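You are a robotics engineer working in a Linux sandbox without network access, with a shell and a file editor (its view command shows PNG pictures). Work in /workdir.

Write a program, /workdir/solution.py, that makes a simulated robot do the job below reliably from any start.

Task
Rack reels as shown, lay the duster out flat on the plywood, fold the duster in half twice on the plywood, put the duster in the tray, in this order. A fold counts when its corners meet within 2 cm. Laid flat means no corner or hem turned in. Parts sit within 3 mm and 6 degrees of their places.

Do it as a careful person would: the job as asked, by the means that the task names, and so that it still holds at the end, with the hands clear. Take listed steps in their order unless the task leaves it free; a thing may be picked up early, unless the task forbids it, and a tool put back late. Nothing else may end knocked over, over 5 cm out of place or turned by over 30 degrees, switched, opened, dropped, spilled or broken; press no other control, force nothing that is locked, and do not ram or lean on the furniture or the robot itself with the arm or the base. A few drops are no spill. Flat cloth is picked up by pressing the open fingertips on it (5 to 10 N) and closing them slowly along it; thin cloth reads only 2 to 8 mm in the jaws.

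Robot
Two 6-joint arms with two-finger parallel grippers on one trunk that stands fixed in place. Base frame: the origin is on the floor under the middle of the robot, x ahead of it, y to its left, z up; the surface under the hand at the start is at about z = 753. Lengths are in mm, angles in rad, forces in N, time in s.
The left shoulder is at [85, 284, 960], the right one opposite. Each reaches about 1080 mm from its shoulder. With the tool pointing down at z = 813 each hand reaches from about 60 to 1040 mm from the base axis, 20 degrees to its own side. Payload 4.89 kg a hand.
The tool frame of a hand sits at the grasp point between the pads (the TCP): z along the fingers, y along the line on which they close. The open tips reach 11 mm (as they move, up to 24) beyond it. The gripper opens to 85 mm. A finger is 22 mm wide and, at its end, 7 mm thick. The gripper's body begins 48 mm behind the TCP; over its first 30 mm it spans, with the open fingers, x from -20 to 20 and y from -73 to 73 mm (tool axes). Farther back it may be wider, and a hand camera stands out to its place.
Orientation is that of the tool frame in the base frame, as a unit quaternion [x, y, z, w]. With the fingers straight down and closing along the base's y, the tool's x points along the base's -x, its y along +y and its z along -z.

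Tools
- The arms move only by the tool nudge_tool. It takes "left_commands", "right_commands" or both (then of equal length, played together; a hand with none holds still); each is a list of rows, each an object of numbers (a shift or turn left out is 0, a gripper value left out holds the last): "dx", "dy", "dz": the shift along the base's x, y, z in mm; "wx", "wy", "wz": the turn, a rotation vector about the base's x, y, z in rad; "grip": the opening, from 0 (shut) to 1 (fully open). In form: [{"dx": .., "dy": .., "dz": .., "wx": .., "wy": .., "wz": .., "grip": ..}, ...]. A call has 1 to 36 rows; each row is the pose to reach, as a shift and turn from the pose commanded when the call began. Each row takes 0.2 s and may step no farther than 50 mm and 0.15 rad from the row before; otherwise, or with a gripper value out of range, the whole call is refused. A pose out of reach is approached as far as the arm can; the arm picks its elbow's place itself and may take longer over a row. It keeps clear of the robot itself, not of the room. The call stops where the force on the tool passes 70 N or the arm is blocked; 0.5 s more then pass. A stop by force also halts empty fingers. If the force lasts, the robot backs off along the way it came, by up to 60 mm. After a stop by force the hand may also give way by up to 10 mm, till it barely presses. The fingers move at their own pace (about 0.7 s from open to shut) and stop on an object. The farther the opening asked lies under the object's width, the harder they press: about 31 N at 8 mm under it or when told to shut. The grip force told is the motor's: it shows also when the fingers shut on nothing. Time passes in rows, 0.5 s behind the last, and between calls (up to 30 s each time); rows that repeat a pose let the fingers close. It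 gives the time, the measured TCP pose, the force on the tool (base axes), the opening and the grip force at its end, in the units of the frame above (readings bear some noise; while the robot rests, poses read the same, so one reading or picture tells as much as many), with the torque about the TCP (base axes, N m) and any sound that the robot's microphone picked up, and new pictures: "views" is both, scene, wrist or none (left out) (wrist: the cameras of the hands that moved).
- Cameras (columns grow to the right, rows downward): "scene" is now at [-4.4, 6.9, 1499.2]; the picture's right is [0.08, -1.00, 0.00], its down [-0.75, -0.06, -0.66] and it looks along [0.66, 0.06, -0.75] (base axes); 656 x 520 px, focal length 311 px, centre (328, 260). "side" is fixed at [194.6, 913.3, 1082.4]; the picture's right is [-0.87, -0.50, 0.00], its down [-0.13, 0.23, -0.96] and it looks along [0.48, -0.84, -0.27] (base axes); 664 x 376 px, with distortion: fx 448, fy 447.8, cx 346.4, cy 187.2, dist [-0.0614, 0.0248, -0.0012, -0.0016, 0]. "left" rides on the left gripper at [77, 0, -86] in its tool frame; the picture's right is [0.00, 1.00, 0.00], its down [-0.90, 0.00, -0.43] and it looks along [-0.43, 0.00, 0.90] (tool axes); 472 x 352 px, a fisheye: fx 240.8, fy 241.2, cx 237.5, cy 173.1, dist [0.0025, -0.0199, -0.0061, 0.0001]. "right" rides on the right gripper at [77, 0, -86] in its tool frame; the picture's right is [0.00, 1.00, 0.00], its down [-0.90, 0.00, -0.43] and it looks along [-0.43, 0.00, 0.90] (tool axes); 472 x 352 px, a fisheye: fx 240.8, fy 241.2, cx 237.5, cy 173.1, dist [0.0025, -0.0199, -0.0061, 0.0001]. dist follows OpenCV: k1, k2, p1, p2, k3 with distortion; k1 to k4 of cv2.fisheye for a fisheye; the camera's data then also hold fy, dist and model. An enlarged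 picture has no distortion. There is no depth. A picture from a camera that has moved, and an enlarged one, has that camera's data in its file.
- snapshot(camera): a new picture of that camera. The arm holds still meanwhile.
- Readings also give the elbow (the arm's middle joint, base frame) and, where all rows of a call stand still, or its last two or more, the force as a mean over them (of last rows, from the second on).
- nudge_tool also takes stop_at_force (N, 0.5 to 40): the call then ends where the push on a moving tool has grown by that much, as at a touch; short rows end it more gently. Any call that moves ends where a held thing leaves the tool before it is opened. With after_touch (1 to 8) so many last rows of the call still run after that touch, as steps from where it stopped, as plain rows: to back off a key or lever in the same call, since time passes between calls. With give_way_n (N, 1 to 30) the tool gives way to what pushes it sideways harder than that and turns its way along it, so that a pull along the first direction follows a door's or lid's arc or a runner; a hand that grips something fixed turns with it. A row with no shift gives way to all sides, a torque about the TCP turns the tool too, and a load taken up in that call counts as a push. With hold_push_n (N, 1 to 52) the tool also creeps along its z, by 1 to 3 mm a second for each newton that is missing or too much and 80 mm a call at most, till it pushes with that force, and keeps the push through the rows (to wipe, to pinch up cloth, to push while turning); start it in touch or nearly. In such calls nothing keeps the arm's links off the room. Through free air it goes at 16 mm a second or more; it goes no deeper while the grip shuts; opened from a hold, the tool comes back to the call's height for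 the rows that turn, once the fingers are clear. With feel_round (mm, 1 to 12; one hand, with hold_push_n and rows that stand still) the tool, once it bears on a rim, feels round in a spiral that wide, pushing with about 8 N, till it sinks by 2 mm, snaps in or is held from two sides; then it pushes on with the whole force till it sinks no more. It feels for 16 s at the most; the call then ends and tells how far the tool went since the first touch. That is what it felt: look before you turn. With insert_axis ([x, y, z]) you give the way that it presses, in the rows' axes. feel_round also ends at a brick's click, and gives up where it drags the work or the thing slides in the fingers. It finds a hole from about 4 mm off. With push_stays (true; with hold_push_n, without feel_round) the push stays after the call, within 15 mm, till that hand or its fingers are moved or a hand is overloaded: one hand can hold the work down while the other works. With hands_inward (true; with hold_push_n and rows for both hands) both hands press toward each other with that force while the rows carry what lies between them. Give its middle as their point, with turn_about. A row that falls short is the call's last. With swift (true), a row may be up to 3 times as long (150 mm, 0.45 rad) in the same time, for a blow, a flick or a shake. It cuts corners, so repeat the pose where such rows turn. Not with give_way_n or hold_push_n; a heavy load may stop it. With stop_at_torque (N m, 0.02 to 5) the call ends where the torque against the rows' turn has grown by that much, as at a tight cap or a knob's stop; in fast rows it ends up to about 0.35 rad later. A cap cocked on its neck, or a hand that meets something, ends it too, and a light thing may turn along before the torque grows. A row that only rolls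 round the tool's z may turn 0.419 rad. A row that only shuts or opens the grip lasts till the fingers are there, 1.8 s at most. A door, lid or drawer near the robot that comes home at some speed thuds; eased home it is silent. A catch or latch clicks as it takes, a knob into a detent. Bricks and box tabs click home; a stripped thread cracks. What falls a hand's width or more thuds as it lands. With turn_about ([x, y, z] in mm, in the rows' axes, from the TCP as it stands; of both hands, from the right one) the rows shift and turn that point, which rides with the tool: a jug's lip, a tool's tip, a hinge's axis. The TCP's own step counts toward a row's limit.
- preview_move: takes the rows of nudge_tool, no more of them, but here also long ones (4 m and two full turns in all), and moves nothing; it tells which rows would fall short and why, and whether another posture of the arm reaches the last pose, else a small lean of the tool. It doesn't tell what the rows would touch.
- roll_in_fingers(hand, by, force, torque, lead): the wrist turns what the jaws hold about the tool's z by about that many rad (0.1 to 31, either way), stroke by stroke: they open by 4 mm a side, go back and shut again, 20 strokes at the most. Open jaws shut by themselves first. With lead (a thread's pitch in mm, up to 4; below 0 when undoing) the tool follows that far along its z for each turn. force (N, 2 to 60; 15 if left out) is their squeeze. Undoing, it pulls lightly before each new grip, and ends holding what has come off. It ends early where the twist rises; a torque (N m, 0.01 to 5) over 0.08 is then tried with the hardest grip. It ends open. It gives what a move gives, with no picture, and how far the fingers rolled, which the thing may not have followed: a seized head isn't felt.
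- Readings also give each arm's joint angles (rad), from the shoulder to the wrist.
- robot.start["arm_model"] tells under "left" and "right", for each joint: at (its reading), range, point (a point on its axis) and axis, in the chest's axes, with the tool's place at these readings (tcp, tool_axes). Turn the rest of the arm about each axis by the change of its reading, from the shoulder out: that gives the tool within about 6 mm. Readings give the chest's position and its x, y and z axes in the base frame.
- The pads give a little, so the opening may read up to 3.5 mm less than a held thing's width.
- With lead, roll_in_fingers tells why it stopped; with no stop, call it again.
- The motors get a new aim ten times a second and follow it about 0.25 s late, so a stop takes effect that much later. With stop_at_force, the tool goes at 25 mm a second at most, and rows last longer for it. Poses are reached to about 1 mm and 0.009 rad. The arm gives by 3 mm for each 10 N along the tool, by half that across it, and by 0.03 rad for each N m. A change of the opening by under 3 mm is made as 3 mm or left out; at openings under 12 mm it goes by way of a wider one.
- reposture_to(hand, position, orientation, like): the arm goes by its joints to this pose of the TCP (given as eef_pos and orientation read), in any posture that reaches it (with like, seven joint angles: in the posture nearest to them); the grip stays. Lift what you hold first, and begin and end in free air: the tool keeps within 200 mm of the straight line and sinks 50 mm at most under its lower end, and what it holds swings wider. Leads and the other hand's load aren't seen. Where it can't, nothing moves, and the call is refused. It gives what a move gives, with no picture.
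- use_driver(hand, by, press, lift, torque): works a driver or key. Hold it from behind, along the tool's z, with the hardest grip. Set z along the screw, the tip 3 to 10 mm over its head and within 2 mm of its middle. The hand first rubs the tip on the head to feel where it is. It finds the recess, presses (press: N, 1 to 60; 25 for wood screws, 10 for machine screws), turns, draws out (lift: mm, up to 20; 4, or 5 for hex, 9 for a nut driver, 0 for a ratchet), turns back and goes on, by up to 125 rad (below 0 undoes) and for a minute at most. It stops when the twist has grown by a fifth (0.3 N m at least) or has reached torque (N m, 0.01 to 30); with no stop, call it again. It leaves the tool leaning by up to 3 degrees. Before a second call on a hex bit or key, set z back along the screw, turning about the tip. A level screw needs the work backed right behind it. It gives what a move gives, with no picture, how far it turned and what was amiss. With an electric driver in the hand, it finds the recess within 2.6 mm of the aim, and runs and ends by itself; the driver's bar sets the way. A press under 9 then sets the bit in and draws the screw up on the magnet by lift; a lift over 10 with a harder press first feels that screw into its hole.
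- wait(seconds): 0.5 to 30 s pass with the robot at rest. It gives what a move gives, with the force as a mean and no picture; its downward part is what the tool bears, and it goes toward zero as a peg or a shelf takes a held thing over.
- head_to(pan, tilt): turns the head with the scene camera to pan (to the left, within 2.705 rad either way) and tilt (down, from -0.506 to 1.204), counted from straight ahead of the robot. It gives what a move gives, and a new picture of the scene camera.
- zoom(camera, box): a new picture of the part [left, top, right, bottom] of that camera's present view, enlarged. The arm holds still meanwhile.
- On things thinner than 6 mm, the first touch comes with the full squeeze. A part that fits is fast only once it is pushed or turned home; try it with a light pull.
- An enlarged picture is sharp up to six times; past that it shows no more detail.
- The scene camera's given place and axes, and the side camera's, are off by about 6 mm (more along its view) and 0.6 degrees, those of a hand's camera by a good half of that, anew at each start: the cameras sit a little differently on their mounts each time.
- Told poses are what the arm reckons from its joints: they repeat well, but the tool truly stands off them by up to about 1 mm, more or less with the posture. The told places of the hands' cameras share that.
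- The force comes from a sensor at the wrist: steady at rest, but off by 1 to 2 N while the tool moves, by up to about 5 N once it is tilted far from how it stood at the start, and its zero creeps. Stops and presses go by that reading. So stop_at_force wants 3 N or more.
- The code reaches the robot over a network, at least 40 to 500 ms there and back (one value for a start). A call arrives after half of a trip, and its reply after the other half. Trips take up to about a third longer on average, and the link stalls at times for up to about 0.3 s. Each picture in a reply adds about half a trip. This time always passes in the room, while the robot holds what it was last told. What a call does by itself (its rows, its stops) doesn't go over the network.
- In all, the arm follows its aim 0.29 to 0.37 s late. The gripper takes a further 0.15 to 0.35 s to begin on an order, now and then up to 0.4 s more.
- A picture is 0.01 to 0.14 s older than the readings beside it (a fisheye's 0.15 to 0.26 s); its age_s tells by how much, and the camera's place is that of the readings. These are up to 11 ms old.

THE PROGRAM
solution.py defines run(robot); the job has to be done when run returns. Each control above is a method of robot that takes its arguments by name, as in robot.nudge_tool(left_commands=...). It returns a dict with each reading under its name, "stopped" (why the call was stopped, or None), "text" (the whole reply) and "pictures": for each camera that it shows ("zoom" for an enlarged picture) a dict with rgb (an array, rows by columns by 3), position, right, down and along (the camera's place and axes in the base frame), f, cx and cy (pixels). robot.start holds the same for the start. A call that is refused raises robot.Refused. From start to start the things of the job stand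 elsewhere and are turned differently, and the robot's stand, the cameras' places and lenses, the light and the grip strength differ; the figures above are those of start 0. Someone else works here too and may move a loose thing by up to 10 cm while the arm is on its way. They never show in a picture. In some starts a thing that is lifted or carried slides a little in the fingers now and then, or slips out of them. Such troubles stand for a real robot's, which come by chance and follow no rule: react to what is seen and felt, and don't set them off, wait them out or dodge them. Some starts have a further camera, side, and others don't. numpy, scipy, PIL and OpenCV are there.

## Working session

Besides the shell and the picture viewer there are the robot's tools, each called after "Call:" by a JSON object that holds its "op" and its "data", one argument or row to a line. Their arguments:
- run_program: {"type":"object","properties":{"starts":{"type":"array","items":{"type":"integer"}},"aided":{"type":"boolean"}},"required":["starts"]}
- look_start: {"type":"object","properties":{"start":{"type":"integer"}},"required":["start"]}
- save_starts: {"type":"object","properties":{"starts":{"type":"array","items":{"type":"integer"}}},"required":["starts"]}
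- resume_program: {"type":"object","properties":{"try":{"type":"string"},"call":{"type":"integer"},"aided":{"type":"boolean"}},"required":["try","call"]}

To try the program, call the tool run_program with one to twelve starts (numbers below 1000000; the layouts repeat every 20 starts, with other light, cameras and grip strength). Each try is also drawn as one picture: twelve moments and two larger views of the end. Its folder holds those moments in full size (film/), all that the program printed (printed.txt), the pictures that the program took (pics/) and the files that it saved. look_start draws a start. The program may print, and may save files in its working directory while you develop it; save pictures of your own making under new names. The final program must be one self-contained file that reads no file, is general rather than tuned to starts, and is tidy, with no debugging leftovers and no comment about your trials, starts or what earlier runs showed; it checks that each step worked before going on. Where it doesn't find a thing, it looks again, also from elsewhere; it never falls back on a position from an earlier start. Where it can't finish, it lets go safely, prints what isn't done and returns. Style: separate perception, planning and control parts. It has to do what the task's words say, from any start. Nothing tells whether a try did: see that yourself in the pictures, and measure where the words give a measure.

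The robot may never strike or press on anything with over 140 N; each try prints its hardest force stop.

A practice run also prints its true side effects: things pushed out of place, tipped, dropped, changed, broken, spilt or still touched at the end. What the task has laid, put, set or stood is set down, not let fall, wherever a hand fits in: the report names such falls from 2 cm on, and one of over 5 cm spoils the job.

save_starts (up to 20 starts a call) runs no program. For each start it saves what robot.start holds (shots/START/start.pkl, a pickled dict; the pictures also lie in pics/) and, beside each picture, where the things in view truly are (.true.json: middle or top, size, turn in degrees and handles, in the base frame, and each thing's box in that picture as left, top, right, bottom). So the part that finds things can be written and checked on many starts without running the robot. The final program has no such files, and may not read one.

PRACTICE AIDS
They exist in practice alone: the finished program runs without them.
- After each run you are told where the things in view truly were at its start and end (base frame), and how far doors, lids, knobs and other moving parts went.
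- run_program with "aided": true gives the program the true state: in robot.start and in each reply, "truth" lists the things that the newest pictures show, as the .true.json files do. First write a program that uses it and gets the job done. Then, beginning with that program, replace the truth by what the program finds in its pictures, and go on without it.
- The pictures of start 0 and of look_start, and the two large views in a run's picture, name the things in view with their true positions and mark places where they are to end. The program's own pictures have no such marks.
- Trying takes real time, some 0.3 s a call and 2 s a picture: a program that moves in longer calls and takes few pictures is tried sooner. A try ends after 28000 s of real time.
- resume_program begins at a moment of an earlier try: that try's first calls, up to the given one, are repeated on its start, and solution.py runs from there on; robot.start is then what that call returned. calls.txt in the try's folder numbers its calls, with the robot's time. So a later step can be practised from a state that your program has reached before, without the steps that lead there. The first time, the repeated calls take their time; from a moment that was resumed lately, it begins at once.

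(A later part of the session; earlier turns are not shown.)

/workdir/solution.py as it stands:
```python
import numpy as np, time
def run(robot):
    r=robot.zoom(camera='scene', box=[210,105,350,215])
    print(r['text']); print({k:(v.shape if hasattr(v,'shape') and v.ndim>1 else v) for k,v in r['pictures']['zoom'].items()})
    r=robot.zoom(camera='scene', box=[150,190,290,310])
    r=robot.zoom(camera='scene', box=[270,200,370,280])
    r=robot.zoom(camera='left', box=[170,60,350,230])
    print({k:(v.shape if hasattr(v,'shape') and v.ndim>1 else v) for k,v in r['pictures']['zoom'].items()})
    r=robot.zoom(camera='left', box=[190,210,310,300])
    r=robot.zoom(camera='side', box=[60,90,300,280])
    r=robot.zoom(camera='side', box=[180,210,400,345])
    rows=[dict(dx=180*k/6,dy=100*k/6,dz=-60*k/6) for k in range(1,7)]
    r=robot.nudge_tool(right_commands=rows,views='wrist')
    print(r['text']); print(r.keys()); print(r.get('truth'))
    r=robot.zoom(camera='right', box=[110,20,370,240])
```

```bash
cd /workdir; ls -R runs/002_start0; cat runs/002_start0/calls.txt; head -c 2500 runs/002_start0/printed.txt
```

```text
runs/002_start0:
calls.txt
film
film.png
pics
printed.txt
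solution.py

runs/002_start0/film:
00_0s.png
01_0s.png
02_0s.png
03_0s.png
04_0s.png
05_0s.png
06_3s.png
07_3s.png
08_3s.png
09_3s.png
10_3s.png
11_3s.png

runs/002_start0/pics:
000_left.json
000_left.png
000_right.json
000_right.png
000_scene.json
000_scene.png
000_side.json
000_side.png
001_zoom.json
001_zoom.png
002_zoom.json
002_zoom.png
003_zoom.json
003_zoom.png
004_zoom.json
004_zoom.png
005_zoom.json
005_zoom.png
006_zoom.json
006_zoom.png
007_zoom.json
007_zoom.png
008_right.json
008_right.png
009_zoom.json
009_zoom.png
1 0.1 s zoom
2 0.2 s zoom
3 0.2 s zoom
4 0.3 s zoom
5 0.4 s zoom
6 0.5 s zoom
7 0.6 s zoom
8 2.4 s nudge_tool
9 2.5 s zoom
4.69 times; it has an f, cx and cy of its own
{'position': array([  -4.4,    6.9, 1499.2]), 'right': array([ 0.0845, -0.9964,  0.    ]), 'down': array([-0.7507, -0.0637, -0.6576]), 'along': array([ 0.6553,  0.0556, -0.7533]), 'f': 1457.4, 'cx': 552.9, 'cy': 728.6, 'age_s': 0.051, 'rgb': (520, 656, 3)}
{'position': array([ 446.7,  368.1, 1139.4]), 'right': array([-0.0023,  1.    ,  0.0013]), 'down': array([0.9017, 0.0015, 0.4323]), 'along': array([ 0.4323,  0.0022, -0.9017]), 'f': 546.0, 'cx': 170.3, 'cy': 316.1, 'age_s': 0.184, 'rgb': (472, 472, 3)}
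time: 2.4
left_eef_pos: [522.2, 368.1, 1054.8]
left_orientation: [-0.001, 1.0, 0.001, 0.001]
left_force: [-1.2, 0.8, -0.2]
left_moment: [-0.09, -0.17, -0.02]
left_finger_gap: 85.1
left_grip_force: 0.1
left_joint angles: [-0.18, -0.087, 0.0, 1.881, 1.796, 1.573, -0.178]
left_elbow: [25.2, 406.8, 1383.0]
right_eef_pos: [739.2, 68.7, 936.3]
right_orientation: [0.0, 1.0, -0.001, -0.001]
right_force: [0.3, -0.3, 0.6]
right_moment: [0.06, 0.07, 0.02]
right_finger_gap: 85.1
right_grip_force: 0.0
right_joint angles: [0.463, 0.915, 0.0, 0.759, 1.672, 1.571, 0.463]
right_elbow: [357.9, -263.0, 1219.0]
right joints allow a turn about the tool's z of: [2.443, -3.491]
chest position: [-0.0, 0.0, 960.0]
chest axes: [[1.0, 0.0001, 0.0002], [-0.0001, 1.0, 0.0], [-0.0002, 0.0, 1.0]]
head pan, tilt: [0.084, 0.853]
dict_keys(['stopped', 'text', 'time', 'left_eef_pos', 'left_orientation', 'left_force', 'left_moment', 'left_finger_gap', 'left_grip_force', 'left_joint angles', 'left_elbow', 'right_eef_pos', 'right_orientation', 'right_force', 'right_moment', 'right_finger_gap', 'right_grip_force', 'right_joint angles', 'right_elbow', "right joints allow a turn about the tool's z of", 'chest position', 'chest axes', 'head pan, tilt', 'truth', 'pictures'])
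[{'name': 'reel rack', 'centre': [814.0, 392.0, 795.0], 'size': [230.0, 70.0, 90.0], 'yaw': 85.0, 'tilt': 0, 'foot_top_z': [750.0, 840.0]}, {'name': 'large red reel', 'centre': [680.0, 369.0, 762.0], 'size': [54.0, 54.0, 24.0], 'yaw': -77.0, 'tilt': 0, 'foot_top_z': [750.0, 774.0]}, {'name': 'large green reel', 'centre': [678.0, 286.0, 762.0], 'size': [54.0, 54.0, 24.0], 'yaw': -169.0, 'tilt': 0, 'foot_top_z': [750.0, 774.0]}, {'name': 'large blue reel', 'centre': [671.0, 478.0, 762.0], 'size': [54.0, 54.0, 24.0], 'yaw': -104.0, 'tilt': 0, 'foot_top_z': [750.0, 774.0]}, {'name': 'medium red reel', 'centre': [599.0, 299.0, 762.0], 'size': [44.0, 44.0, 24.0], 'yaw': -101.0, 'tilt': 0,
```

View /workdir/runs/002_start0/pics/001_zoom.png

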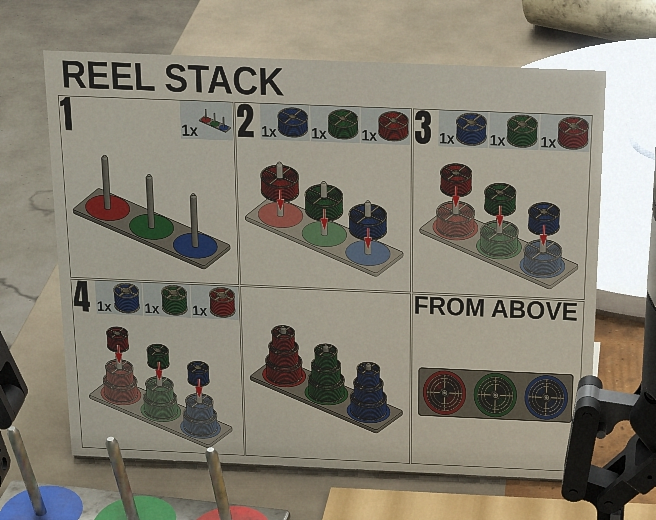

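View /workdir/runs/002_start0/pics/002_zoom.png

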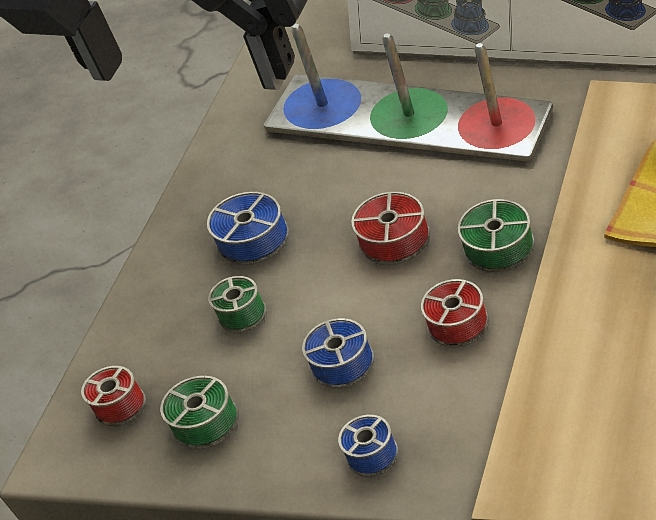

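View /workdir/runs/002_start0/pics/003_zoom.png

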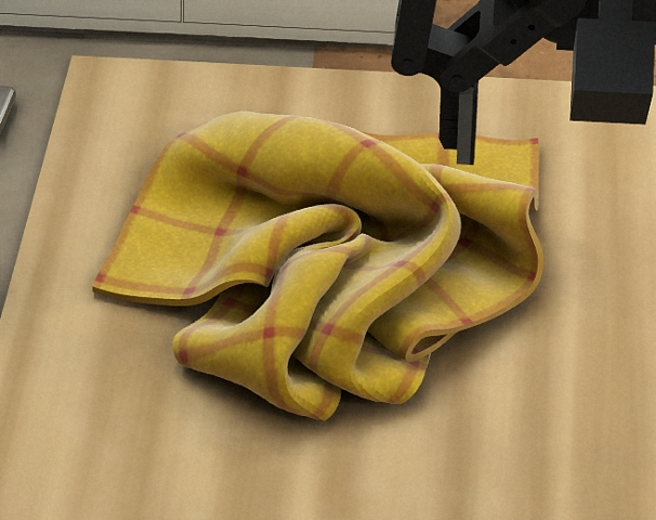

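View /workdir/runs/002_start0/pics/004_zoom.png

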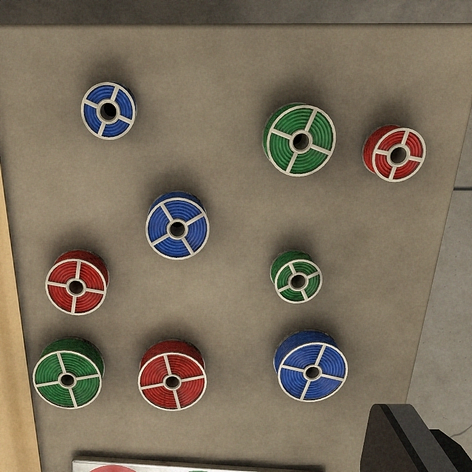

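View /workdir/runs/002_start0/pics/005_zoom.png

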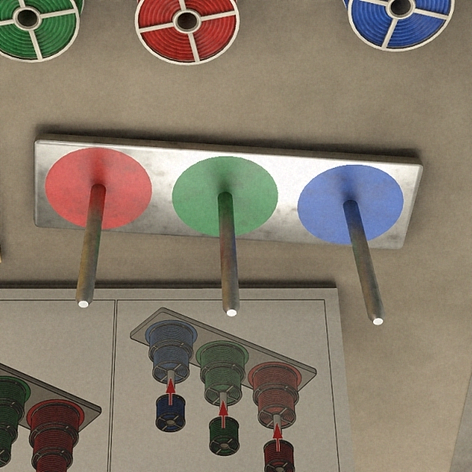

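View /workdir/runs/002_start0/pics/006_zoom.png

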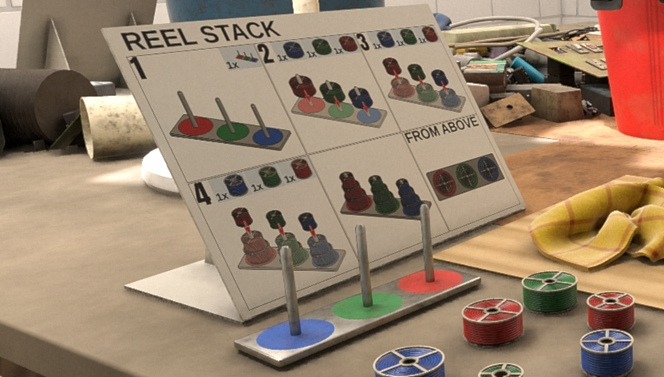

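View /workdir/runs/002_start0/pics/007_zoom.png

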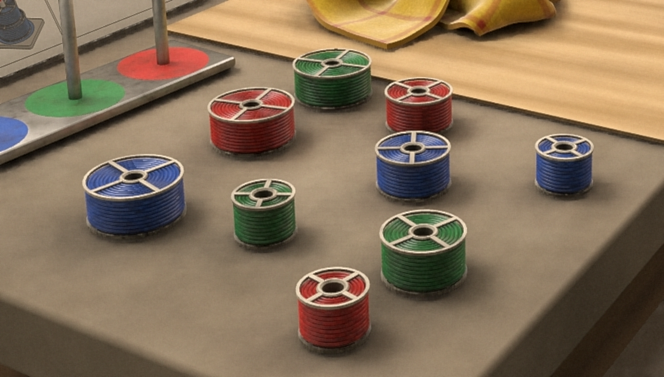

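View /workdir/runs/002_start0/pics/009_zoom.png

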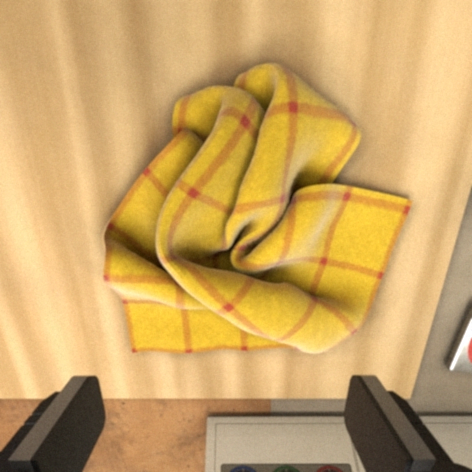

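```bash
cd /workdir; cat > dev/lib0.py <<'EOF'
import numpy as np, time, cv2
from scipy.spatial.transform import Rotation as Rot, Slerp
np.set_printoptions(precision=1, suppress=True, linewidth=200)
DOWN=Rot.from_quat([0,1,0,0])
def down(yaw=0., tilt=None):
    R=Rot.from_rotvec([0,0,yaw])*DOWN
    if tilt is not None: R=Rot.from_rotvec(tilt)*R
    return R
def unit(v): v=np.asarray(v,float); return v/np.linalg.norm(v)
def P(xy,z): return np.array([xy[0],xy[1],z],float)
class Bot:
    def __init__(s,robot):
        s.robot=robot; s.r=robot.start; s.n=0; s.truth={}; s.note(robot.start); s.shots=[]
    def note(s,r):
        if 'left_eef_pos' in r: s.r=r
        for t in r.get('truth') or []:
            s.truth[t['name']+('_top' if 'top' in t else '')]=t
        return r
    def pose(s,h): return np.array(s.r[h+'_eef_pos'],float), Rot.from_quat(s.r[h+'_orientation'])
    def gap(s,h): return s.r[h+'_finger_gap']
    def say(s,tag):
        r=s.r
        print(f"[{r['time']:.1f}] {tag}: stop={r['stopped']}", *[f"| {h[0]} {np.array(r[h+'_eef_pos'])} F{np.array(r[h+'_force'])} gap {r[h+'_finger_gap']} gf {r[h+'_grip_force']}" for h in('left','right')])
    def move(s,step=40,turn=0.13,hold=0,views='none',opts={},**paths):
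        """paths: hand=[(p,R,grip),...] with equal numbers of waypoints"""
        cur={h:s.pose(h) for h in paths}; seq={h:[] for h in paths}; ref=dict(cur)
        g0={h:s.gap(h)/85 for h in paths}
        for k in range(len(next(iter(paths.values())))):
            n=1
            for h in paths:
                p,R,g=paths[h][k]; p=cur[h][0] if p is None else p; R=cur[h][1] if R is None else R
                n=max(n,int(np.ceil(np.linalg.norm(p-cur[h][0])/step)),int(np.ceil((R*cur[h][1].inv()).magnitude()/turn)))
            for h in paths:
                p,R,g=paths[h][k]; p=cur[h][0] if p is None else np.asarray(p,float); R=cur[h][1] if R is None else R
                rv=(R*cur[h][1].inv()).as_rotvec()
                for i in range(1,n+1):
                    seq[h].append((cur[h][0]+(p-cur[h][0])*i/n, Rot.from_rotvec(rv*i/n)*cur[h][1], g))
                cur[h]=(p,R)
        for h in paths: seq[h]+= [seq[h][-1]]*hold
        N=len(next(iter(seq.values())))
        for a in range(0,N,36):
            kw={}
            for h in paths:
                rows=[]
                for p,R,g in seq[h][a:a+36]:
                    d=p-ref[h][0]; w=(R*ref[h][1].inv()).as_rotvec()
                    row=dict(dx=float(d[0]),dy=float(d[1]),dz=float(d[2]),wx=float(w[0]),wy=float(w[1]),wz=float(w[2]))
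                    if g is not None: row['grip']=float(np.clip(g/85,0,1))
                    rows.append(row)
                kw[h+'_commands']=rows; ref[h]=seq[h][a:a+36][-1][:2]
            r=s.note(s.robot.nudge_tool(views=views if a+36>=N else 'none',**kw,**opts))
            if r['stopped']: break
        return r
    def zoom_at(s,cam,p,rad):
        c=s.robot.start['pictures'].get(cam) if cam in('scene','side') and cam in s.robot.start.get('pictures',{}) else None
        if c is None:
            if cam not in s.__dict__.setdefault('cams',{}): s.cams[cam]=s.robot.snapshot(camera=cam)['pictures'][cam]
            c=s.cams[cam]
        d=np.asarray(p)-c['position']; z=d@c['along']
        u=c['cx']+c['f']*(d@c['right'])/z; v=c['cy']+c['f']*(d@c['down'])/z; r=c['f']*rad/z
        H,W=c['rgb'].shape[:2]
        box=[int(max(0,u-r)),int(max(0,v-r*H/W)),int(min(W,u+r)),int(min(H,v+r*H/W))]
        return s.note(s.robot.zoom(camera=cam,box=box))['pictures']['zoom']
    def shot(s,cam,p=None,rad=200,tag=''):
        pic=s.zoom_at(cam,p,rad) if p is not None else s.note(s.robot.snapshot(camera=cam))['pictures'][cam]
        im=pic['rgb']; k=min(480/im.shape[1],380/im.shape[0]); im=cv2.resize(im,None,fx=k,fy=k,interpolation=cv2.INTER_AREA)
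        t=np.zeros((380,480,3),np.uint8); t[:im.shape[0],:im.shape[1]]=im
        cv2.putText(t,f'{len(s.shots)} {tag}',(5,20),0,0.6,(255,0,255),2); s.shots.append(t)
        L=s.shots+[t*0]*(-len(s.shots)%4)
        cv2.imwrite('sheet.png',np.vstack([np.hstack(L[i:i+4]) for i in range(0,len(L),4)])[...,::-1])
        return pic
    def cloth(s,tag=''):
        t=s.truth['duster']; print(tag,'cloth',{k:v for k,v in t.items() if k not in('name','corners')}); return np.array(t['own_corners'])
    def pinch(s,h,push=7,n=10):
        r=s.move(**{h:[(s.pose(h)[0]-[0,0,40],None,None)]},step=4,opts=dict(stop_at_force=4)); s.say('touch')
        g=s.gap(h)
        rows=[dict()]*2+[dict(grip=g/85*(1-i/n)) for i in range(1,n+1)]+[dict(grip=0)]*3
        r=s.note(s.robot.nudge_tool(**{h+'_commands':rows},hold_push_n=push,views='none')); s.say('pinch'); print(r['text'].split('time:')[0])
EOF
cat > dev/e1.py <<'EOF'
def run(robot):
    b=Bot(robot); C=b.cloth(); ply=np.array(b.truth['plywood_top']['top'])
    cR,cL=C[2],C[3]
    inR=unit([-1,1,0]); inL=unit([0.62,-0.78,0])
    pR=cR+inR*32; pL=cL+inL*32
    b.move(left=[(P(pL,900),down(0.67),50),(P(pL,795),None,None)], right=[(P(pR,900),down(0.78),50),(P(pR,795),None,None)]); b.say('above')
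    b.shot('left'); b.shot('right')
    b.pinch('left'); b.pinch('right')
    b.shot('left'); b.shot('right'); b.shot('side',pL,150); 
    b.move(left=[(P(pL,850),None,None)], right=[(P(pR,850),None,None)],step=15); b.say('lift')
    b.shot('side',P(ply,830),250); b.shot('scene',P(ply,830),300); b.cloth()
    b.move(left=[(P(ply+[0,120,0],1100),down(0),None)], right=[(P(ply+[0,-120,0],1100),down(0),None)],step=25); b.say('hang')
    b.shot('side',P(ply,950),400); b.shot('scene',P(ply,950),300); b.cloth(); b.shot('left'); b.shot('right')
EOF
cat dev/lib0.py dev/e1.py > solution.py; pip list 2>/dev/null | head -40
```

```text
(no output)
```

Call:
{"op": "run_program", "data": {
  "starts": [0],
  "aided": true
}}

```text
start 0: the program ran to its end; ended at 28 s after 18 calls; force stops 0; side effects: duster is still touched; picture: runs/003_start0/film.png
truly, at the start (base frame, mm): reel rack middle [814.0, 392.0, 795.0], turned 85.0 degrees; large red reel middle [680.0, 369.0, 762.0], turned -77.0 degrees; large green reel middle [678.0, 286.0, 762.0], turned -169.0 degrees; large blue reel middle [671.0, 478.0, 762.0], turned -104.0 degrees; medium red reel middle [599.0, 299.0, 762.0], turned -101.0 degrees; medium green reel middle [498.0, 451.0, 762.0], turned -20.0 degrees; medium blue reel middle [556.0, 372.0, 762.0], turned 31.0 degrees; small red reel middle [507.0, 516.0, 762.0], turned 79.0 degrees; small green reel middle [595.0, 459.0, 762.0], turned 118.0 degrees; small blue reel middle [480.0, 329.0, 762.0], turned -114.0 degrees; duster middle [712.0, 77.0, 771.0], its own corners [[668.0, 107.0, 756.0], [689.0, 0.0, 756.0], [818.0, -20.0, 758.0], [689.0, 206.0, 757.0]], 36% lying open; plywood top [655.0, 40.0, 753.0], turned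 -90.0 degrees; tray top [578.0, -302.0, 754.0], turned -90.0 degrees; tray middle [578.0, -302.0, 765.0], turned -90.0 degrees
truly, at the end (base frame, mm): reel rack middle [814.0, 392.0, 795.0], turned 85.0 degrees; large red reel middle [680.0, 369.0, 762.0], turned -77.0 degrees; large green reel middle [678.0, 286.0, 762.0], turned -169.0 degrees; large blue reel middle [671.0, 478.0, 762.0], turned -104.0 degrees; medium red reel middle [599.0, 299.0, 762.0], turned -101.0 degrees; medium green reel middle [498.0, 451.0, 762.0], turned -20.0 degrees; medium blue reel middle [556.0, 372.0, 762.0], turned 31.0 degrees; small red reel middle [507.0, 516.0, 762.0], turned 79.0 degrees; small green reel middle [595.0, 459.0, 762.0], turned 118.0 degrees; small blue reel middle [480.0, 329.0, 762.0], turned -114.0 degrees; duster middle [639.0, 47.0, 953.0], its own corners [[639.0, 197.0, 822.0], [602.0, -100.0, 801.0], [654.0, -82.0, 1071.0], [654.0, 165.0, 1068.0]], 21% lying open; plywood top [655.0, 40.0, 753.0], turned -90.0 degrees; tray top [578.0, -302.0, 754.0], turned -90.0 degrees; tray middle [578.0, -302.0, 765.0], turned -90.0 degrees; leaflet middle [992.0, 256.0, 883.0], turned -90.0 degrees
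 cloth {'centre': [712.0, 77.0, 771.0], 'top_z': 807.0, 'own_corners': [[668.0, 107.0, 756.0], [689.0, 0.0, 756.0], [818.0, -20.0, 758.0], [689.0, 206.0, 757.0]], 'lies_open': 0.36}
[2.9] above: stop=None | l [709.4 180.3 795.5] F[-0.2  0.3  0.7] gap 50.3 gf 0.1 | r [795.    2.4 795.5] F[ 0.7 -0.7  0.5] gap 50.3 gf 0.0
[5.0] touch: stop=stopped in row 7 (left hand): the force on the tool changed by as much as was asked; the commanded pose now lies on the row's line, as far along as the tool got | l [709.4 180.4 778.2] F[-1.1 -0.2  2.1] gap 50.3 gf 0.5 | r [794.9   2.5 794.7] F[-0.3 -0.6  0. ] gap 50.3 gf 0.0
[10.9] pinch: stop=None | l [709.6 180.4 780.3] F[-1.8  0.3  8.5] gap 4.8 gf 31.6 | r [794.7   2.5 794.8] F[ 0.2 -0.5  0. ] gap 50.3 gf 0.1

[12.8] touch: stop=stopped in row 7 (right hand): the force on the tool changed by as much as was asked; the commanded pose now lies on the row's line, as far along as the tool got | l [709.7 180.5 781. ] F[-0.3  0.6  1.9] gap 4.8 gf 30.7 | r [795.1   2.4 777.3] F[ 0.6 -0.9  1.5] gap 50.3 gf 0.1
[21.7] pinch: stop=None | l [709.6 180.5 781.1] F[-0.6  0.4  1.3] gap 4.8 gf 31.0 | r [795.4   2.8 779.9] F[-0.4  0.9  7. ] gap 6.3 gf 5.1

[23.7] lift: stop=None | l [709.5 180.5 848.7] F[-0.5  0.7 -0.5] gap 4.8 gf 30.9 | r [794.8   2.4 846.2] F[ 0.6  0.2 -0.1] gap 5.9 gf 4.4
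 cloth {'centre': [710.0, 79.0, 781.0], 'top_z': 840.0, 'own_corners': [[668.0, 107.0, 756.0], [689.0, 0.0, 756.0], [799.0, -1.0, 819.0], [704.0, 185.0, 816.0]], 'lies_open': 0.36}
[27.2] hang: stop=None | l [ 654.2  159.3 1100.5] F[-0.9 -4.4 -1.1] gap 4.8 gf 31.0 | r [ 654.2  -79.1 1100.2] F[ 1.   4.1 -0.5] gap 6.3 gf 5.4
 cloth {'centre': [641.0, 47.0, 954.0], 'top_z': 1092.0, 'own_corners': [[607.0, 201.0, 822.0], [610.0, -96.0, 800.0], [654.0, -82.0, 1071.0], [653.0, 165.0, 1068.0]], 'lies_open': 0.18}
```

```bash
cd /workdir; d=$(ls -d runs/* | tail -1); ls $d; cat $d/printed.txt
```

```text
calls.txt
film
film.png
pics
printed.txt
sheet.png
solution.py
 cloth {'centre': [712.0, 77.0, 771.0], 'top_z': 807.0, 'own_corners': [[668.0, 107.0, 756.0], [689.0, 0.0, 756.0], [818.0, -20.0, 758.0], [689.0, 206.0, 757.0]], 'lies_open': 0.36}
[2.9] above: stop=None | l [709.4 180.3 795.5] F[-0.2  0.3  0.7] gap 50.3 gf 0.1 | r [795.    2.4 795.5] F[ 0.7 -0.7  0.5] gap 50.3 gf 0.0
[5.0] touch: stop=stopped in row 7 (left hand): the force on the tool changed by as much as was asked; the commanded pose now lies on the row's line, as far along as the tool got | l [709.4 180.4 778.2] F[-1.1 -0.2  2.1] gap 50.3 gf 0.5 | r [794.9   2.5 794.7] F[-0.3 -0.6  0. ] gap 50.3 gf 0.0
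[10.9] pinch: stop=None | l [709.6 180.4 780.3] F[-1.8  0.3  8.5] gap 4.8 gf 31.6 | r [794.7   2.5 794.8] F[ 0.2 -0.5  0. ] gap 50.3 gf 0.1

[12.8] touch: stop=stopped in row 7 (right hand): the force on the tool changed by as much as was asked; the commanded pose now lies on the row's line, as far along as the tool got | l [709.7 180.5 781. ] F[-0.3  0.6  1.9] gap 4.8 gf 30.7 | r [795.1   2.4 777.3] F[ 0.6 -0.9  1.5] gap 50.3 gf 0.1
[21.7] pinch: stop=None | l [709.6 180.5 781.1] F[-0.6  0.4  1.3] gap 4.8 gf 31.0 | r [795.4   2.8 779.9] F[-0.4  0.9  7. ] gap 6.3 gf 5.1

[23.7] lift: stop=None | l [709.5 180.5 848.7] F[-0.5  0.7 -0.5] gap 4.8 gf 30.9 | r [794.8   2.4 846.2] F[ 0.6  0.2 -0.1] gap 5.9 gf 4.4
 cloth {'centre': [710.0, 79.0, 781.0], 'top_z': 840.0, 'own_corners': [[668.0, 107.0, 756.0], [689.0, 0.0, 756.0], [799.0, -1.0, 819.0], [704.0, 185.0, 816.0]], 'lies_open': 0.36}
[27.2] hang: stop=None | l [ 654.2  159.3 1100.5] F[-0.9 -4.4 -1.1] gap 4.8 gf 31.0 | r [ 654.2  -79.1 1100.2] F[ 1.   4.1 -0.5] gap 6.3 gf 5.4
 cloth {'centre': [641.0, 47.0, 954.0], 'top_z': 1092.0, 'own_corners': [[607.0, 201.0, 822.0], [610.0, -96.0, 800.0], [654.0, -82.0, 1071.0], [653.0, 165.0, 1068.0]], 'lies_open': 0.18}
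```

View /workdir/runs/003_start0/sheet.png

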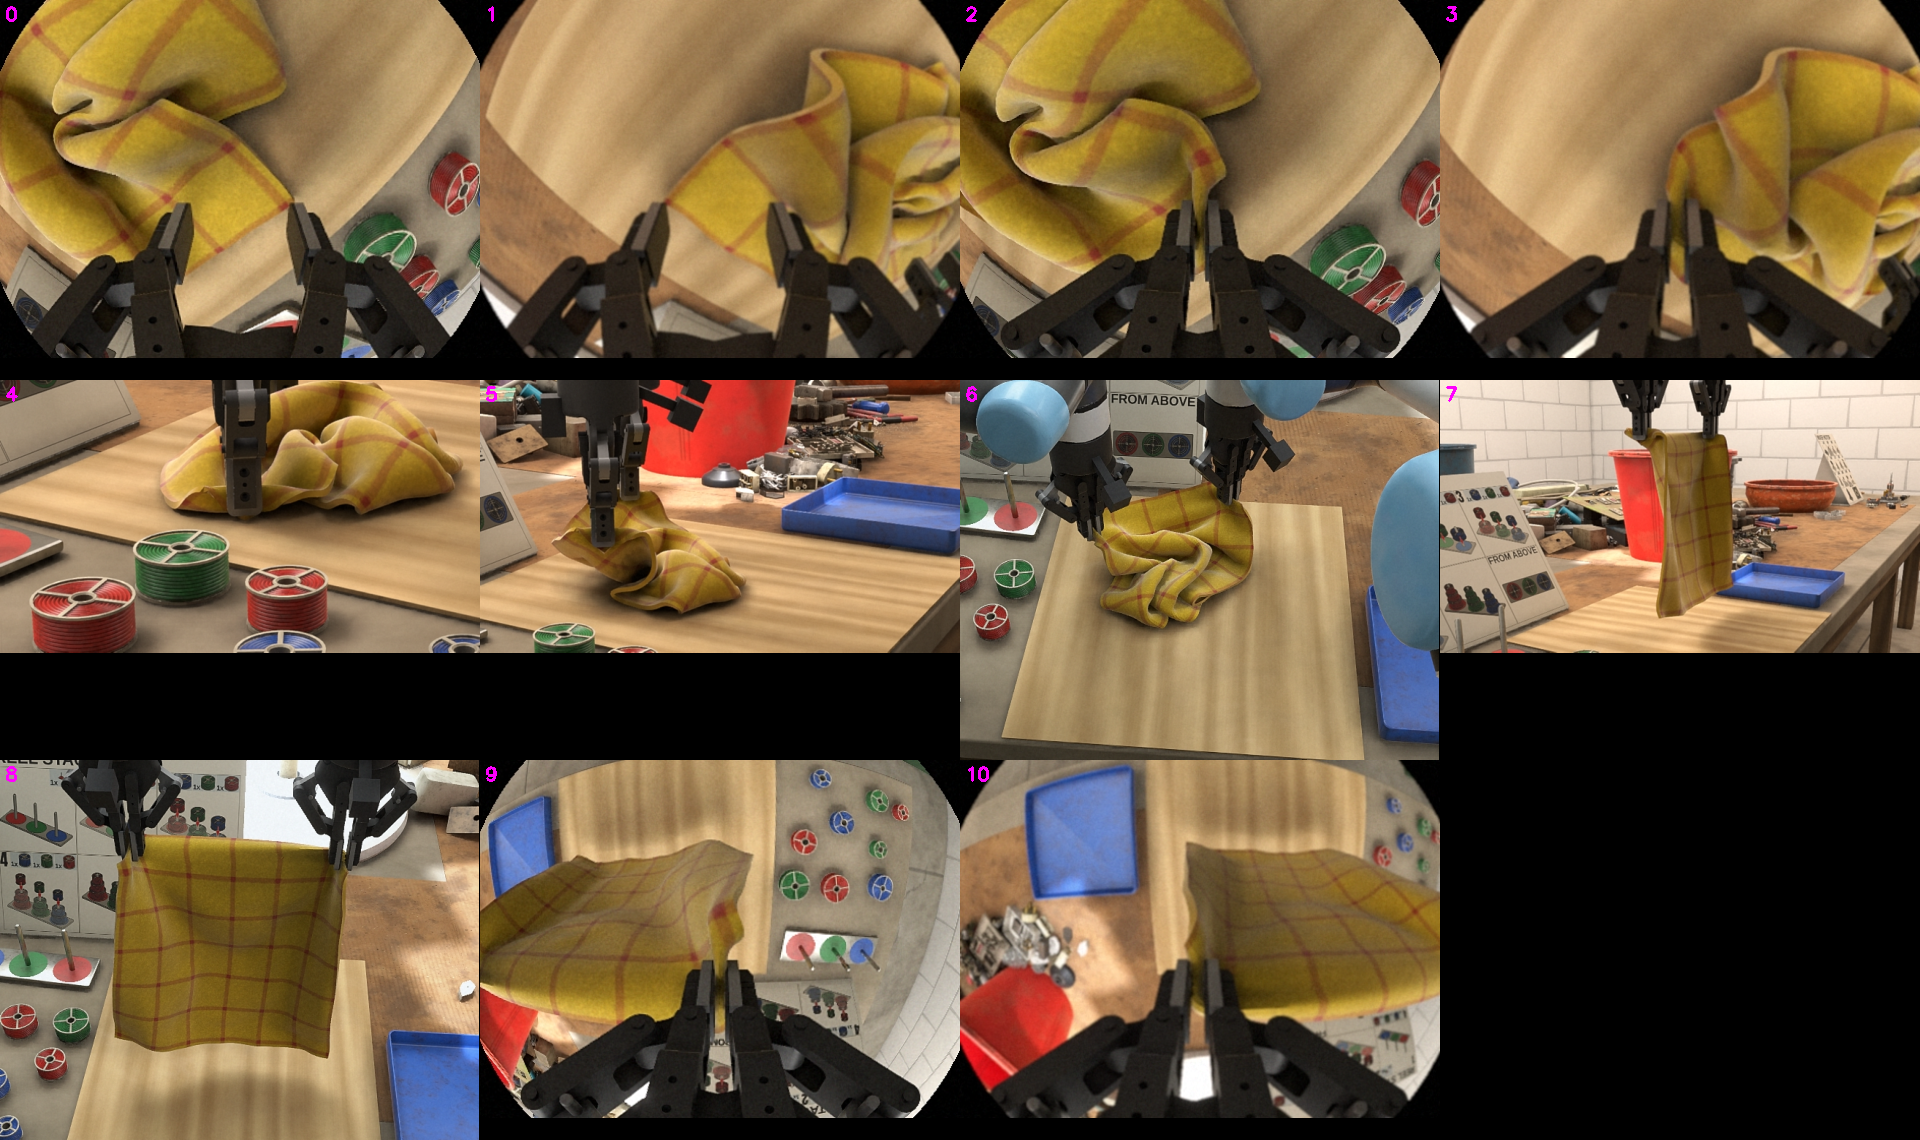

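```bash
cd /workdir; cat > dev/e2.py <<'EOF'
def run(robot):
    b=Bot(robot); ply=np.array([655,40,753.]); 
    def both(x,z,R=None,g=None,w=120): return dict(left=[(np.array([ply[0]+x,ply[1]+w,z]),R,g)], right=[(np.array([ply[0]+x,ply[1]-w,z]),R,g)])
    def path(pts,**k):
        L=[];Rr=[]
        for p in pts:
            d=both(*p); L+=d['left']; Rr+=d['right']
        return b.move(left=L,right=Rr,**k)
    path([(-150,1080)],step=25,hold=3); b.say('near')
    path([(-140,1045),(-110,1000),(0,890),(100,815),(125,800)],step=20); b.say('laid')
    b.shot('side',P(ply,780),250); b.shot('scene',P(ply,780),300); b.cloth()
    path([(128,783)],step=10); b.say('down')
    b.shot('side',P(ply,780),250); b.cloth()
    path([(128,783,None,40)],hold=3); b.say('open')
    path([(128,830),(128,1000)],step=25); b.say('up')
    b.shot('side',P(ply,780),250); b.shot('scene',P(ply,780),300); b.cloth()
EOF
cat dev/lib0.py dev/e2.py > solution.py
```

```text
(no output)
```

Call:
{"op": "resume_program", "data": {
  "try": "003_start0",
  "call": 18,
  "aided": true
}}

```text
start 0: the program ran to its end; ended at 42 s after 12 calls; force stops 0; side effects: none; picture: runs/004_start0/film.png
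truly, at the start (base frame, mm): reel rack middle [814.0, 392.0, 795.0], turned 85.0 degrees; large red reel middle [680.0, 369.0, 762.0], turned -77.0 degrees; large green reel middle [678.0, 286.0, 762.0], turned -169.0 degrees; large blue reel middle [671.0, 478.0, 762.0], turned -104.0 degrees; medium red reel middle [599.0, 299.0, 762.0], turned -101.0 degrees; medium green reel middle [498.0, 451.0, 762.0], turned -20.0 degrees; medium blue reel middle [556.0, 372.0, 762.0], turned 31.0 degrees; small red reel middle [507.0, 516.0, 762.0], turned 79.0 degrees; small green reel middle [595.0, 459.0, 762.0], turned 118.0 degrees; small blue reel middle [480.0, 329.0, 762.0], turned -114.0 degrees; duster middle [712.0, 77.0, 771.0], its own corners [[668.0, 107.0, 756.0], [689.0, 0.0, 756.0], [818.0, -20.0, 758.0], [689.0, 206.0, 757.0]], 36% lying open; plywood top [655.0, 40.0, 753.0], turned -90.0 degrees; tray top [578.0, -302.0, 754.0], turned -90.0 degrees; tray middle [578.0, -302.0, 765.0], turned -90.0 degrees
truly, at the end (base frame, mm): reel rack middle [814.0, 392.0, 795.0], turned 85.0 degrees; large red reel middle [680.0, 369.0, 762.0], turned -77.0 degrees; large green reel middle [678.0, 286.0, 762.0], turned -169.0 degrees; large blue reel middle [671.0, 478.0, 762.0], turned -104.0 degrees; medium red reel middle [599.0, 299.0, 762.0], turned -101.0 degrees; medium green reel middle [498.0, 451.0, 762.0], turned -20.0 degrees; medium blue reel middle [556.0, 372.0, 762.0], turned 31.0 degrees; small red reel middle [507.0, 516.0, 762.0], turned 79.0 degrees; small green reel middle [595.0, 459.0, 762.0], turned 118.0 degrees; small blue reel middle [480.0, 329.0, 762.0], turned -114.0 degrees; duster middle [666.0, 48.0, 756.0], its own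 corners [[509.0, 208.0, 756.0], [510.0, -108.0, 758.0], [820.0, -106.0, 756.0], [818.0, 199.0, 761.0]], 100% lying open; plywood top [655.0, 40.0, 753.0], turned -90.0 degrees; tray top [578.0, -302.0, 754.0], turned -90.0 degrees; leaflet middle [992.0, 256.0, 883.0], turned -90.0 degrees; shard middle [808.0, -326.0, 757.0], turned 147.0 degrees; shard middle [783.0, -366.0, 754.0], turned 168.0 degrees
[30.4] near: stop=None | l [ 505.   160.5 1079.8] F[-0.3 -5.4  0.4] gap 4.8 gf 30.4 | r [ 505.6  -79.5 1080. ] F[ 0.7  5.1 -0.4] gap 6.3 gf 6.1
[35.4] laid: stop=None | l [780.7 159.1 800.5] F[-1.3 -4.4 -0.9] gap 4.8 gf 31.4 | r [780.2 -79.7 800.1] F[-0.1  4.3  0. ] gap 6.3 gf 5.4
 cloth {'centre': [663.0, 48.0, 760.0], 'top_z': 791.0, 'own_corners': [[508.0, 207.0, 756.0], [510.0, -108.0, 758.0], [780.0, -82.0, 770.0], [780.0, 165.0, 768.0]], 'lies_open': 0.93}
[36.8] down: stop=None | l [782.6 160.2 783.8] F[-0.9 -5.5  1. ] gap 4.8 gf 30.9 | r [782.9 -80.1 784.4] F[0.6 4.7 1.5] gap 6.3 gf 6.3
 cloth {'centre': [664.0, 48.0, 757.0], 'top_z': 777.0, 'own_corners': [[508.0, 207.0, 756.0], [510.0, -108.0, 758.0], [782.0, -82.0, 755.0], [783.0, 168.0, 755.0]], 'lies_open': 0.93}
[39.0] open: stop=None | l [782.9 161.4 781. ] F[-0.4  0.2  0.2] gap 39.6 gf 0.0 | r [782.9 -81.3 780.9] F[ 0.1 -0.7  0.4] gap 40.3 gf 0.1
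[41.5] up: stop=None | l [ 783.   160.3 1000.4] F[-0.6 -0.2 -0.9] gap 39.6 gf 0.0 | r [783.1 -80.1 999.7] F[ 0.3 -0.8  0. ] gap 40.3 gf 0.0
 cloth {'centre': [666.0, 48.0, 756.0], 'top_z': 763.0, 'own_corners': [[509.0, 208.0, 756.0], [510.0, -108.0, 758.0], [820.0, -106.0, 756.0], [818.0, 199.0, 761.0]], 'lies_open': 1.0}
```

```bash
cd /workdir; d=$(ls -d runs/* | tail -1); ls $d; echo $d; cat $d/calls.txt | tail -20
```

```text
calls.txt
film
film.png
pics
printed.txt
sheet.png
solution.py
runs/004_start0
11 23.7 s nudge_tool
12 23.7 s zoom
13 23.9 s zoom
14 27.2 s nudge_tool
15 27.3 s zoom
16 27.4 s zoom
17 27.6 s snapshot
18 27.7 s snapshot
19 30.4 s nudge_tool
20 35.4 s nudge_tool
21 35.5 s snapshot
22 35.5 s zoom
23 35.6 s snapshot
24 35.7 s zoom
25 36.8 s nudge_tool
26 36.9 s zoom
27 39.0 s nudge_tool
28 41.5 s nudge_tool
29 41.5 s zoom
30 41.6 s zoom
```

View /workdir/runs/004_start0/sheet.png

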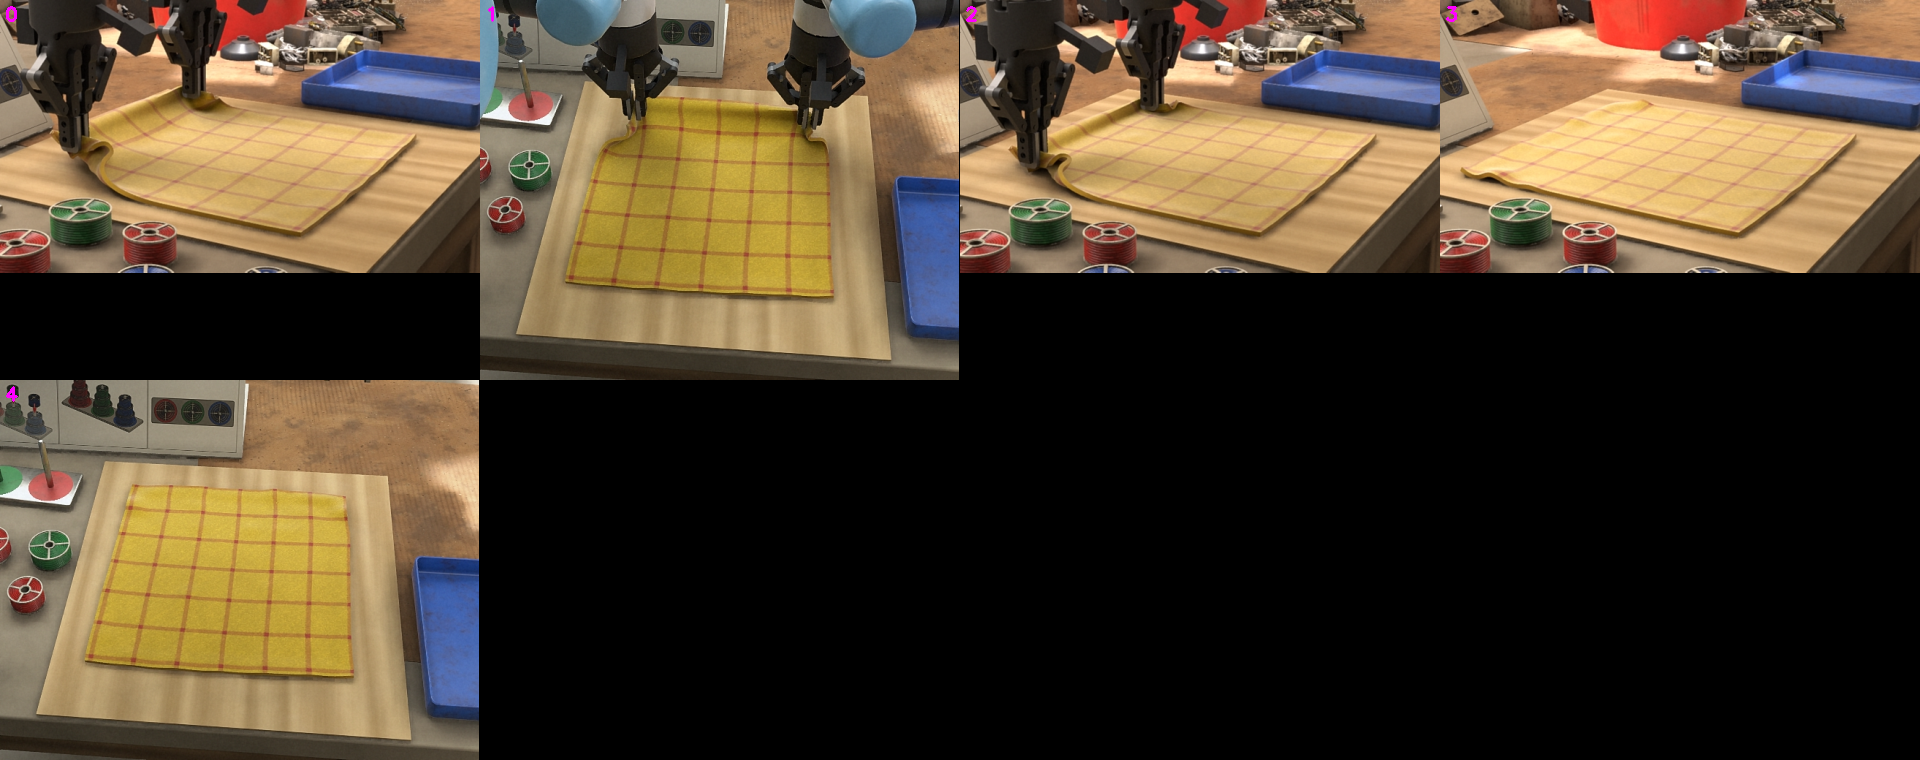

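```bash
cd /workdir; cat >> dev/lib0.py <<'EOF'
    def pinch2(s,hands,push=7,n=8):
        rows={}
        for h in hands:
            g=s.gap(h); rows[h+'_commands']=[dict()]*4+[dict(grip=g/85*(1-i/n)) for i in range(1,n+1)]+[dict(grip=0)]*3
        r=s.note(s.robot.nudge_tool(**rows,hold_push_n=push,views='none')); s.say('pinch')
EOF
cat > dev/e3.py <<'EOF'
def run(robot):
    b=Bot(robot); ply=np.array([655,40,753.]); C=b.cloth()
    nL,nR,fR,fL=C
    pL=fL+[-15,-18,0]; pR=fR+[-25,18,0]
    RL=down(-np.pi/2); RR=down(np.pi/2)
    b.move(left=[(P(pL,850),RL,40),(P(pL,782),None,None)], right=[(P(pR,850),RR,40),(P(pR,782),None,None)]); b.say('above')
    b.pinch2(['left','right'])
    b.shot('side',pL,80); b.shot('left'); b.shot('right'); b.cloth()
    qL=nL+[15,-18,0]; qR=nR+[25,18,0]
    L=[];R=[]
    for t in np.linspace(0,1,9)[1:]:
        a=np.pi*t; s=(1-np.cos(a))/2; z=782+105*np.sin(a)+8*t
        lean=[0,-0.6*t,0]
        L.append((P(pL+(qL-pL)*s,z),down(-np.pi/2,lean),None)); R.append((P(pR+(qR-pR)*s,z),down(np.pi/2,lean),None))
    b.move(left=L[:4],right=R[:4],step=20); b.say('top'); b.shot('side',P(ply,800),250); b.cloth()
    b.move(left=L[4:],right=R[4:],step=20); b.say('over'); b.shot('side',P(ply,800),250); b.shot('left'); b.cloth()
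    b.move(left=[(None,None,30)],right=[(None,None,30)],hold=2); b.say('open'); b.shot('side',P(ply,800),250); b.cloth()
    up=np.array([-25,0,35.])
    b.move(left=[(L[-1][0]+up,None,None),(L[-1][0]+[0,100,200],down(0),85)],right=[(R[-1][0]+up,None,None),(R[-1][0]+[0,-100,200],down(0),85)],step=20); b.say('up')
    b.shot('side',P(ply,780),250); b.shot('scene',P(ply,780),300); b.cloth()
EOF
cat dev/lib0.py dev/e3.py > solution.py
```

```text
(no output)
```

Call:
{"op": "resume_program", "data": {
  "try": "004_start0",
  "call": 30,
  "aided": true
}}

```text
start 0: the program ran to its end; ended at 68 s after 17 calls; force stops 0; side effects: none; picture: runs/005_start0/film.png
truly, at the start (base frame, mm): reel rack middle [814.0, 392.0, 795.0], turned 85.0 degrees; large red reel middle [680.0, 369.0, 762.0], turned -77.0 degrees; large green reel middle [678.0, 286.0, 762.0], turned -169.0 degrees; large blue reel middle [671.0, 478.0, 762.0], turned -104.0 degrees; medium red reel middle [599.0, 299.0, 762.0], turned -101.0 degrees; medium green reel middle [498.0, 451.0, 762.0], turned -20.0 degrees; medium blue reel middle [556.0, 372.0, 762.0], turned 31.0 degrees; small red reel middle [507.0, 516.0, 762.0], turned 79.0 degrees; small green reel middle [595.0, 459.0, 762.0], turned 118.0 degrees; small blue reel middle [480.0, 329.0, 762.0], turned -114.0 degrees; duster middle [712.0, 77.0, 771.0], its own corners [[668.0, 107.0, 756.0], [689.0, 0.0, 756.0], [818.0, -20.0, 758.0], [689.0, 206.0, 757.0]], 36% lying open; plywood top [655.0, 40.0, 753.0], turned -90.0 degrees; tray top [578.0, -302.0, 754.0], turned -90.0 degrees; tray middle [578.0, -302.0, 765.0], turned -90.0 degrees
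truly, at the end (base frame, mm): reel rack middle [814.0, 392.0, 795.0], turned 85.0 degrees; large red reel middle [680.0, 369.0, 762.0], turned -77.0 degrees; large green reel middle [678.0, 286.0, 762.0], turned -169.0 degrees; large blue reel middle [671.0, 478.0, 762.0], turned -104.0 degrees; medium red reel middle [599.0, 299.0, 762.0], turned -101.0 degrees; medium green reel middle [498.0, 451.0, 762.0], turned -20.0 degrees; medium blue reel middle [556.0, 372.0, 762.0], turned 31.0 degrees; small red reel middle [507.0, 516.0, 762.0], turned 79.0 degrees; small green reel middle [595.0, 459.0, 762.0], turned 118.0 degrees; small blue reel middle [480.0, 329.0, 762.0], turned -114.0 degrees; duster middle [581.0, 48.0, 759.0], its own corners [[518.0, 207.0, 756.0], [521.0, -111.0, 756.0], [490.0, -107.0, 756.0], [498.0, 207.0, 763.0]], 54% lying open; plywood top [655.0, 40.0, 753.0], turned -90.0 degrees; tray top [578.0, -302.0, 754.0], turned -90.0 degrees; tray middle [578.0, -302.0, 765.0], turned -90.0 degrees; shard middle [783.0, -366.0, 754.0], turned 168.0 degrees; shard middle [808.0, -326.0, 757.0], turned 147.0 degrees
 cloth {'centre': [666.0, 48.0, 756.0], 'top_z': 763.0, 'own_corners': [[509.0, 208.0, 756.0], [510.0, -108.0, 758.0], [820.0, -106.0, 756.0], [818.0, 199.0, 761.0]], 'lies_open': 1.0}
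[45.4] above: stop=None | l [803.4 181.2 782.2] F[-0.5  0.2  0.2] gap 39.6 gf 0.1 | r [795.2 -87.9 782.5] F[ 0.5 -0.3  0.2] gap 40.3 gf 0.0
[54.2] pinch: stop=None | l [804.1 180.8 781.4] F[-1.9  0.6  6.8] gap 7.0 gf 12.1 | r [796.1 -87.1 780. ] F[ 2.  -1.2  6.5] gap 5.5 gf 5.9
 cloth {'centre': [673.0, 47.0, 756.0], 'top_z': 772.0, 'own_corners': [[518.0, 207.0, 756.0], [521.0, -111.0, 758.0], [809.0, -106.0, 754.0], [806.0, 198.0, 761.0]], 'lies_open': 0.96}
[57.6] top: stop=None | l [662.6 186.1 887. ] F[-0.3  1.2 -0.4] gap 4.4 gf 31.2 | r [664.1 -89.9 885.9] F[-0.4 -0.3  0.2] gap 5.2 gf 4.5
 cloth {'centre': [635.0, 48.0, 786.0], 'top_z': 879.0, 'own_corners': [[518.0, 207.0, 756.0], [521.0, -111.0, 758.0], [684.0, -110.0, 855.0], [669.0, 203.0, 868.0]], 'lies_open': 0.58}
[60.8] over: stop=None | l [524.  189.2 790.9] F[-0.5  1.7  0.9] gap 4.4 gf 30.4 | r [535.  -90.  791.2] F[-0.8  1.7  0.8] gap 5.2 gf 4.9
 cloth {'centre': [586.0, 48.0, 761.0], 'top_z': 784.0, 'own_corners': [[518.0, 207.0, 756.0], [521.0, -111.0, 758.0], [564.0, -108.0, 770.0], [536.0, 206.0, 775.0]], 'lies_open': 0.47}
[62.7] open: stop=None | l [524.  190.1 791. ] F[-0.1  2.4  0.1] gap 30.3 gf 0.1 | r [535.  -90.  791.1] F[-0.8  0.3  0.6] gap 30.3 gf 0.1
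 cloth {'centre': [582.0, 49.0, 761.0], 'top_z': 791.0, 'own_corners': [[518.0, 207.0, 756.0], [521.0, -111.0, 758.0], [569.0, -77.0, 778.0], [509.0, 203.0, 790.0]], 'lies_open': 0.5}
[67.6] up: stop=None | l [524.  289.6 988.5] F[-1.2  0.3 -0.9] gap 85.1 gf 0.1 | r [ 535.1 -190.1  990.1] F[ 0.5 -0.3 -0.1] gap 85.1 gf 0.0
 cloth {'centre': [581.0, 48.0, 759.0], 'top_z': 771.0, 'own_corners': [[518.0, 207.0, 756.0], [521.0, -111.0, 756.0], [490.0, -107.0, 756.0], [498.0, 207.0, 763.0]], 'lies_open': 0.54}
```

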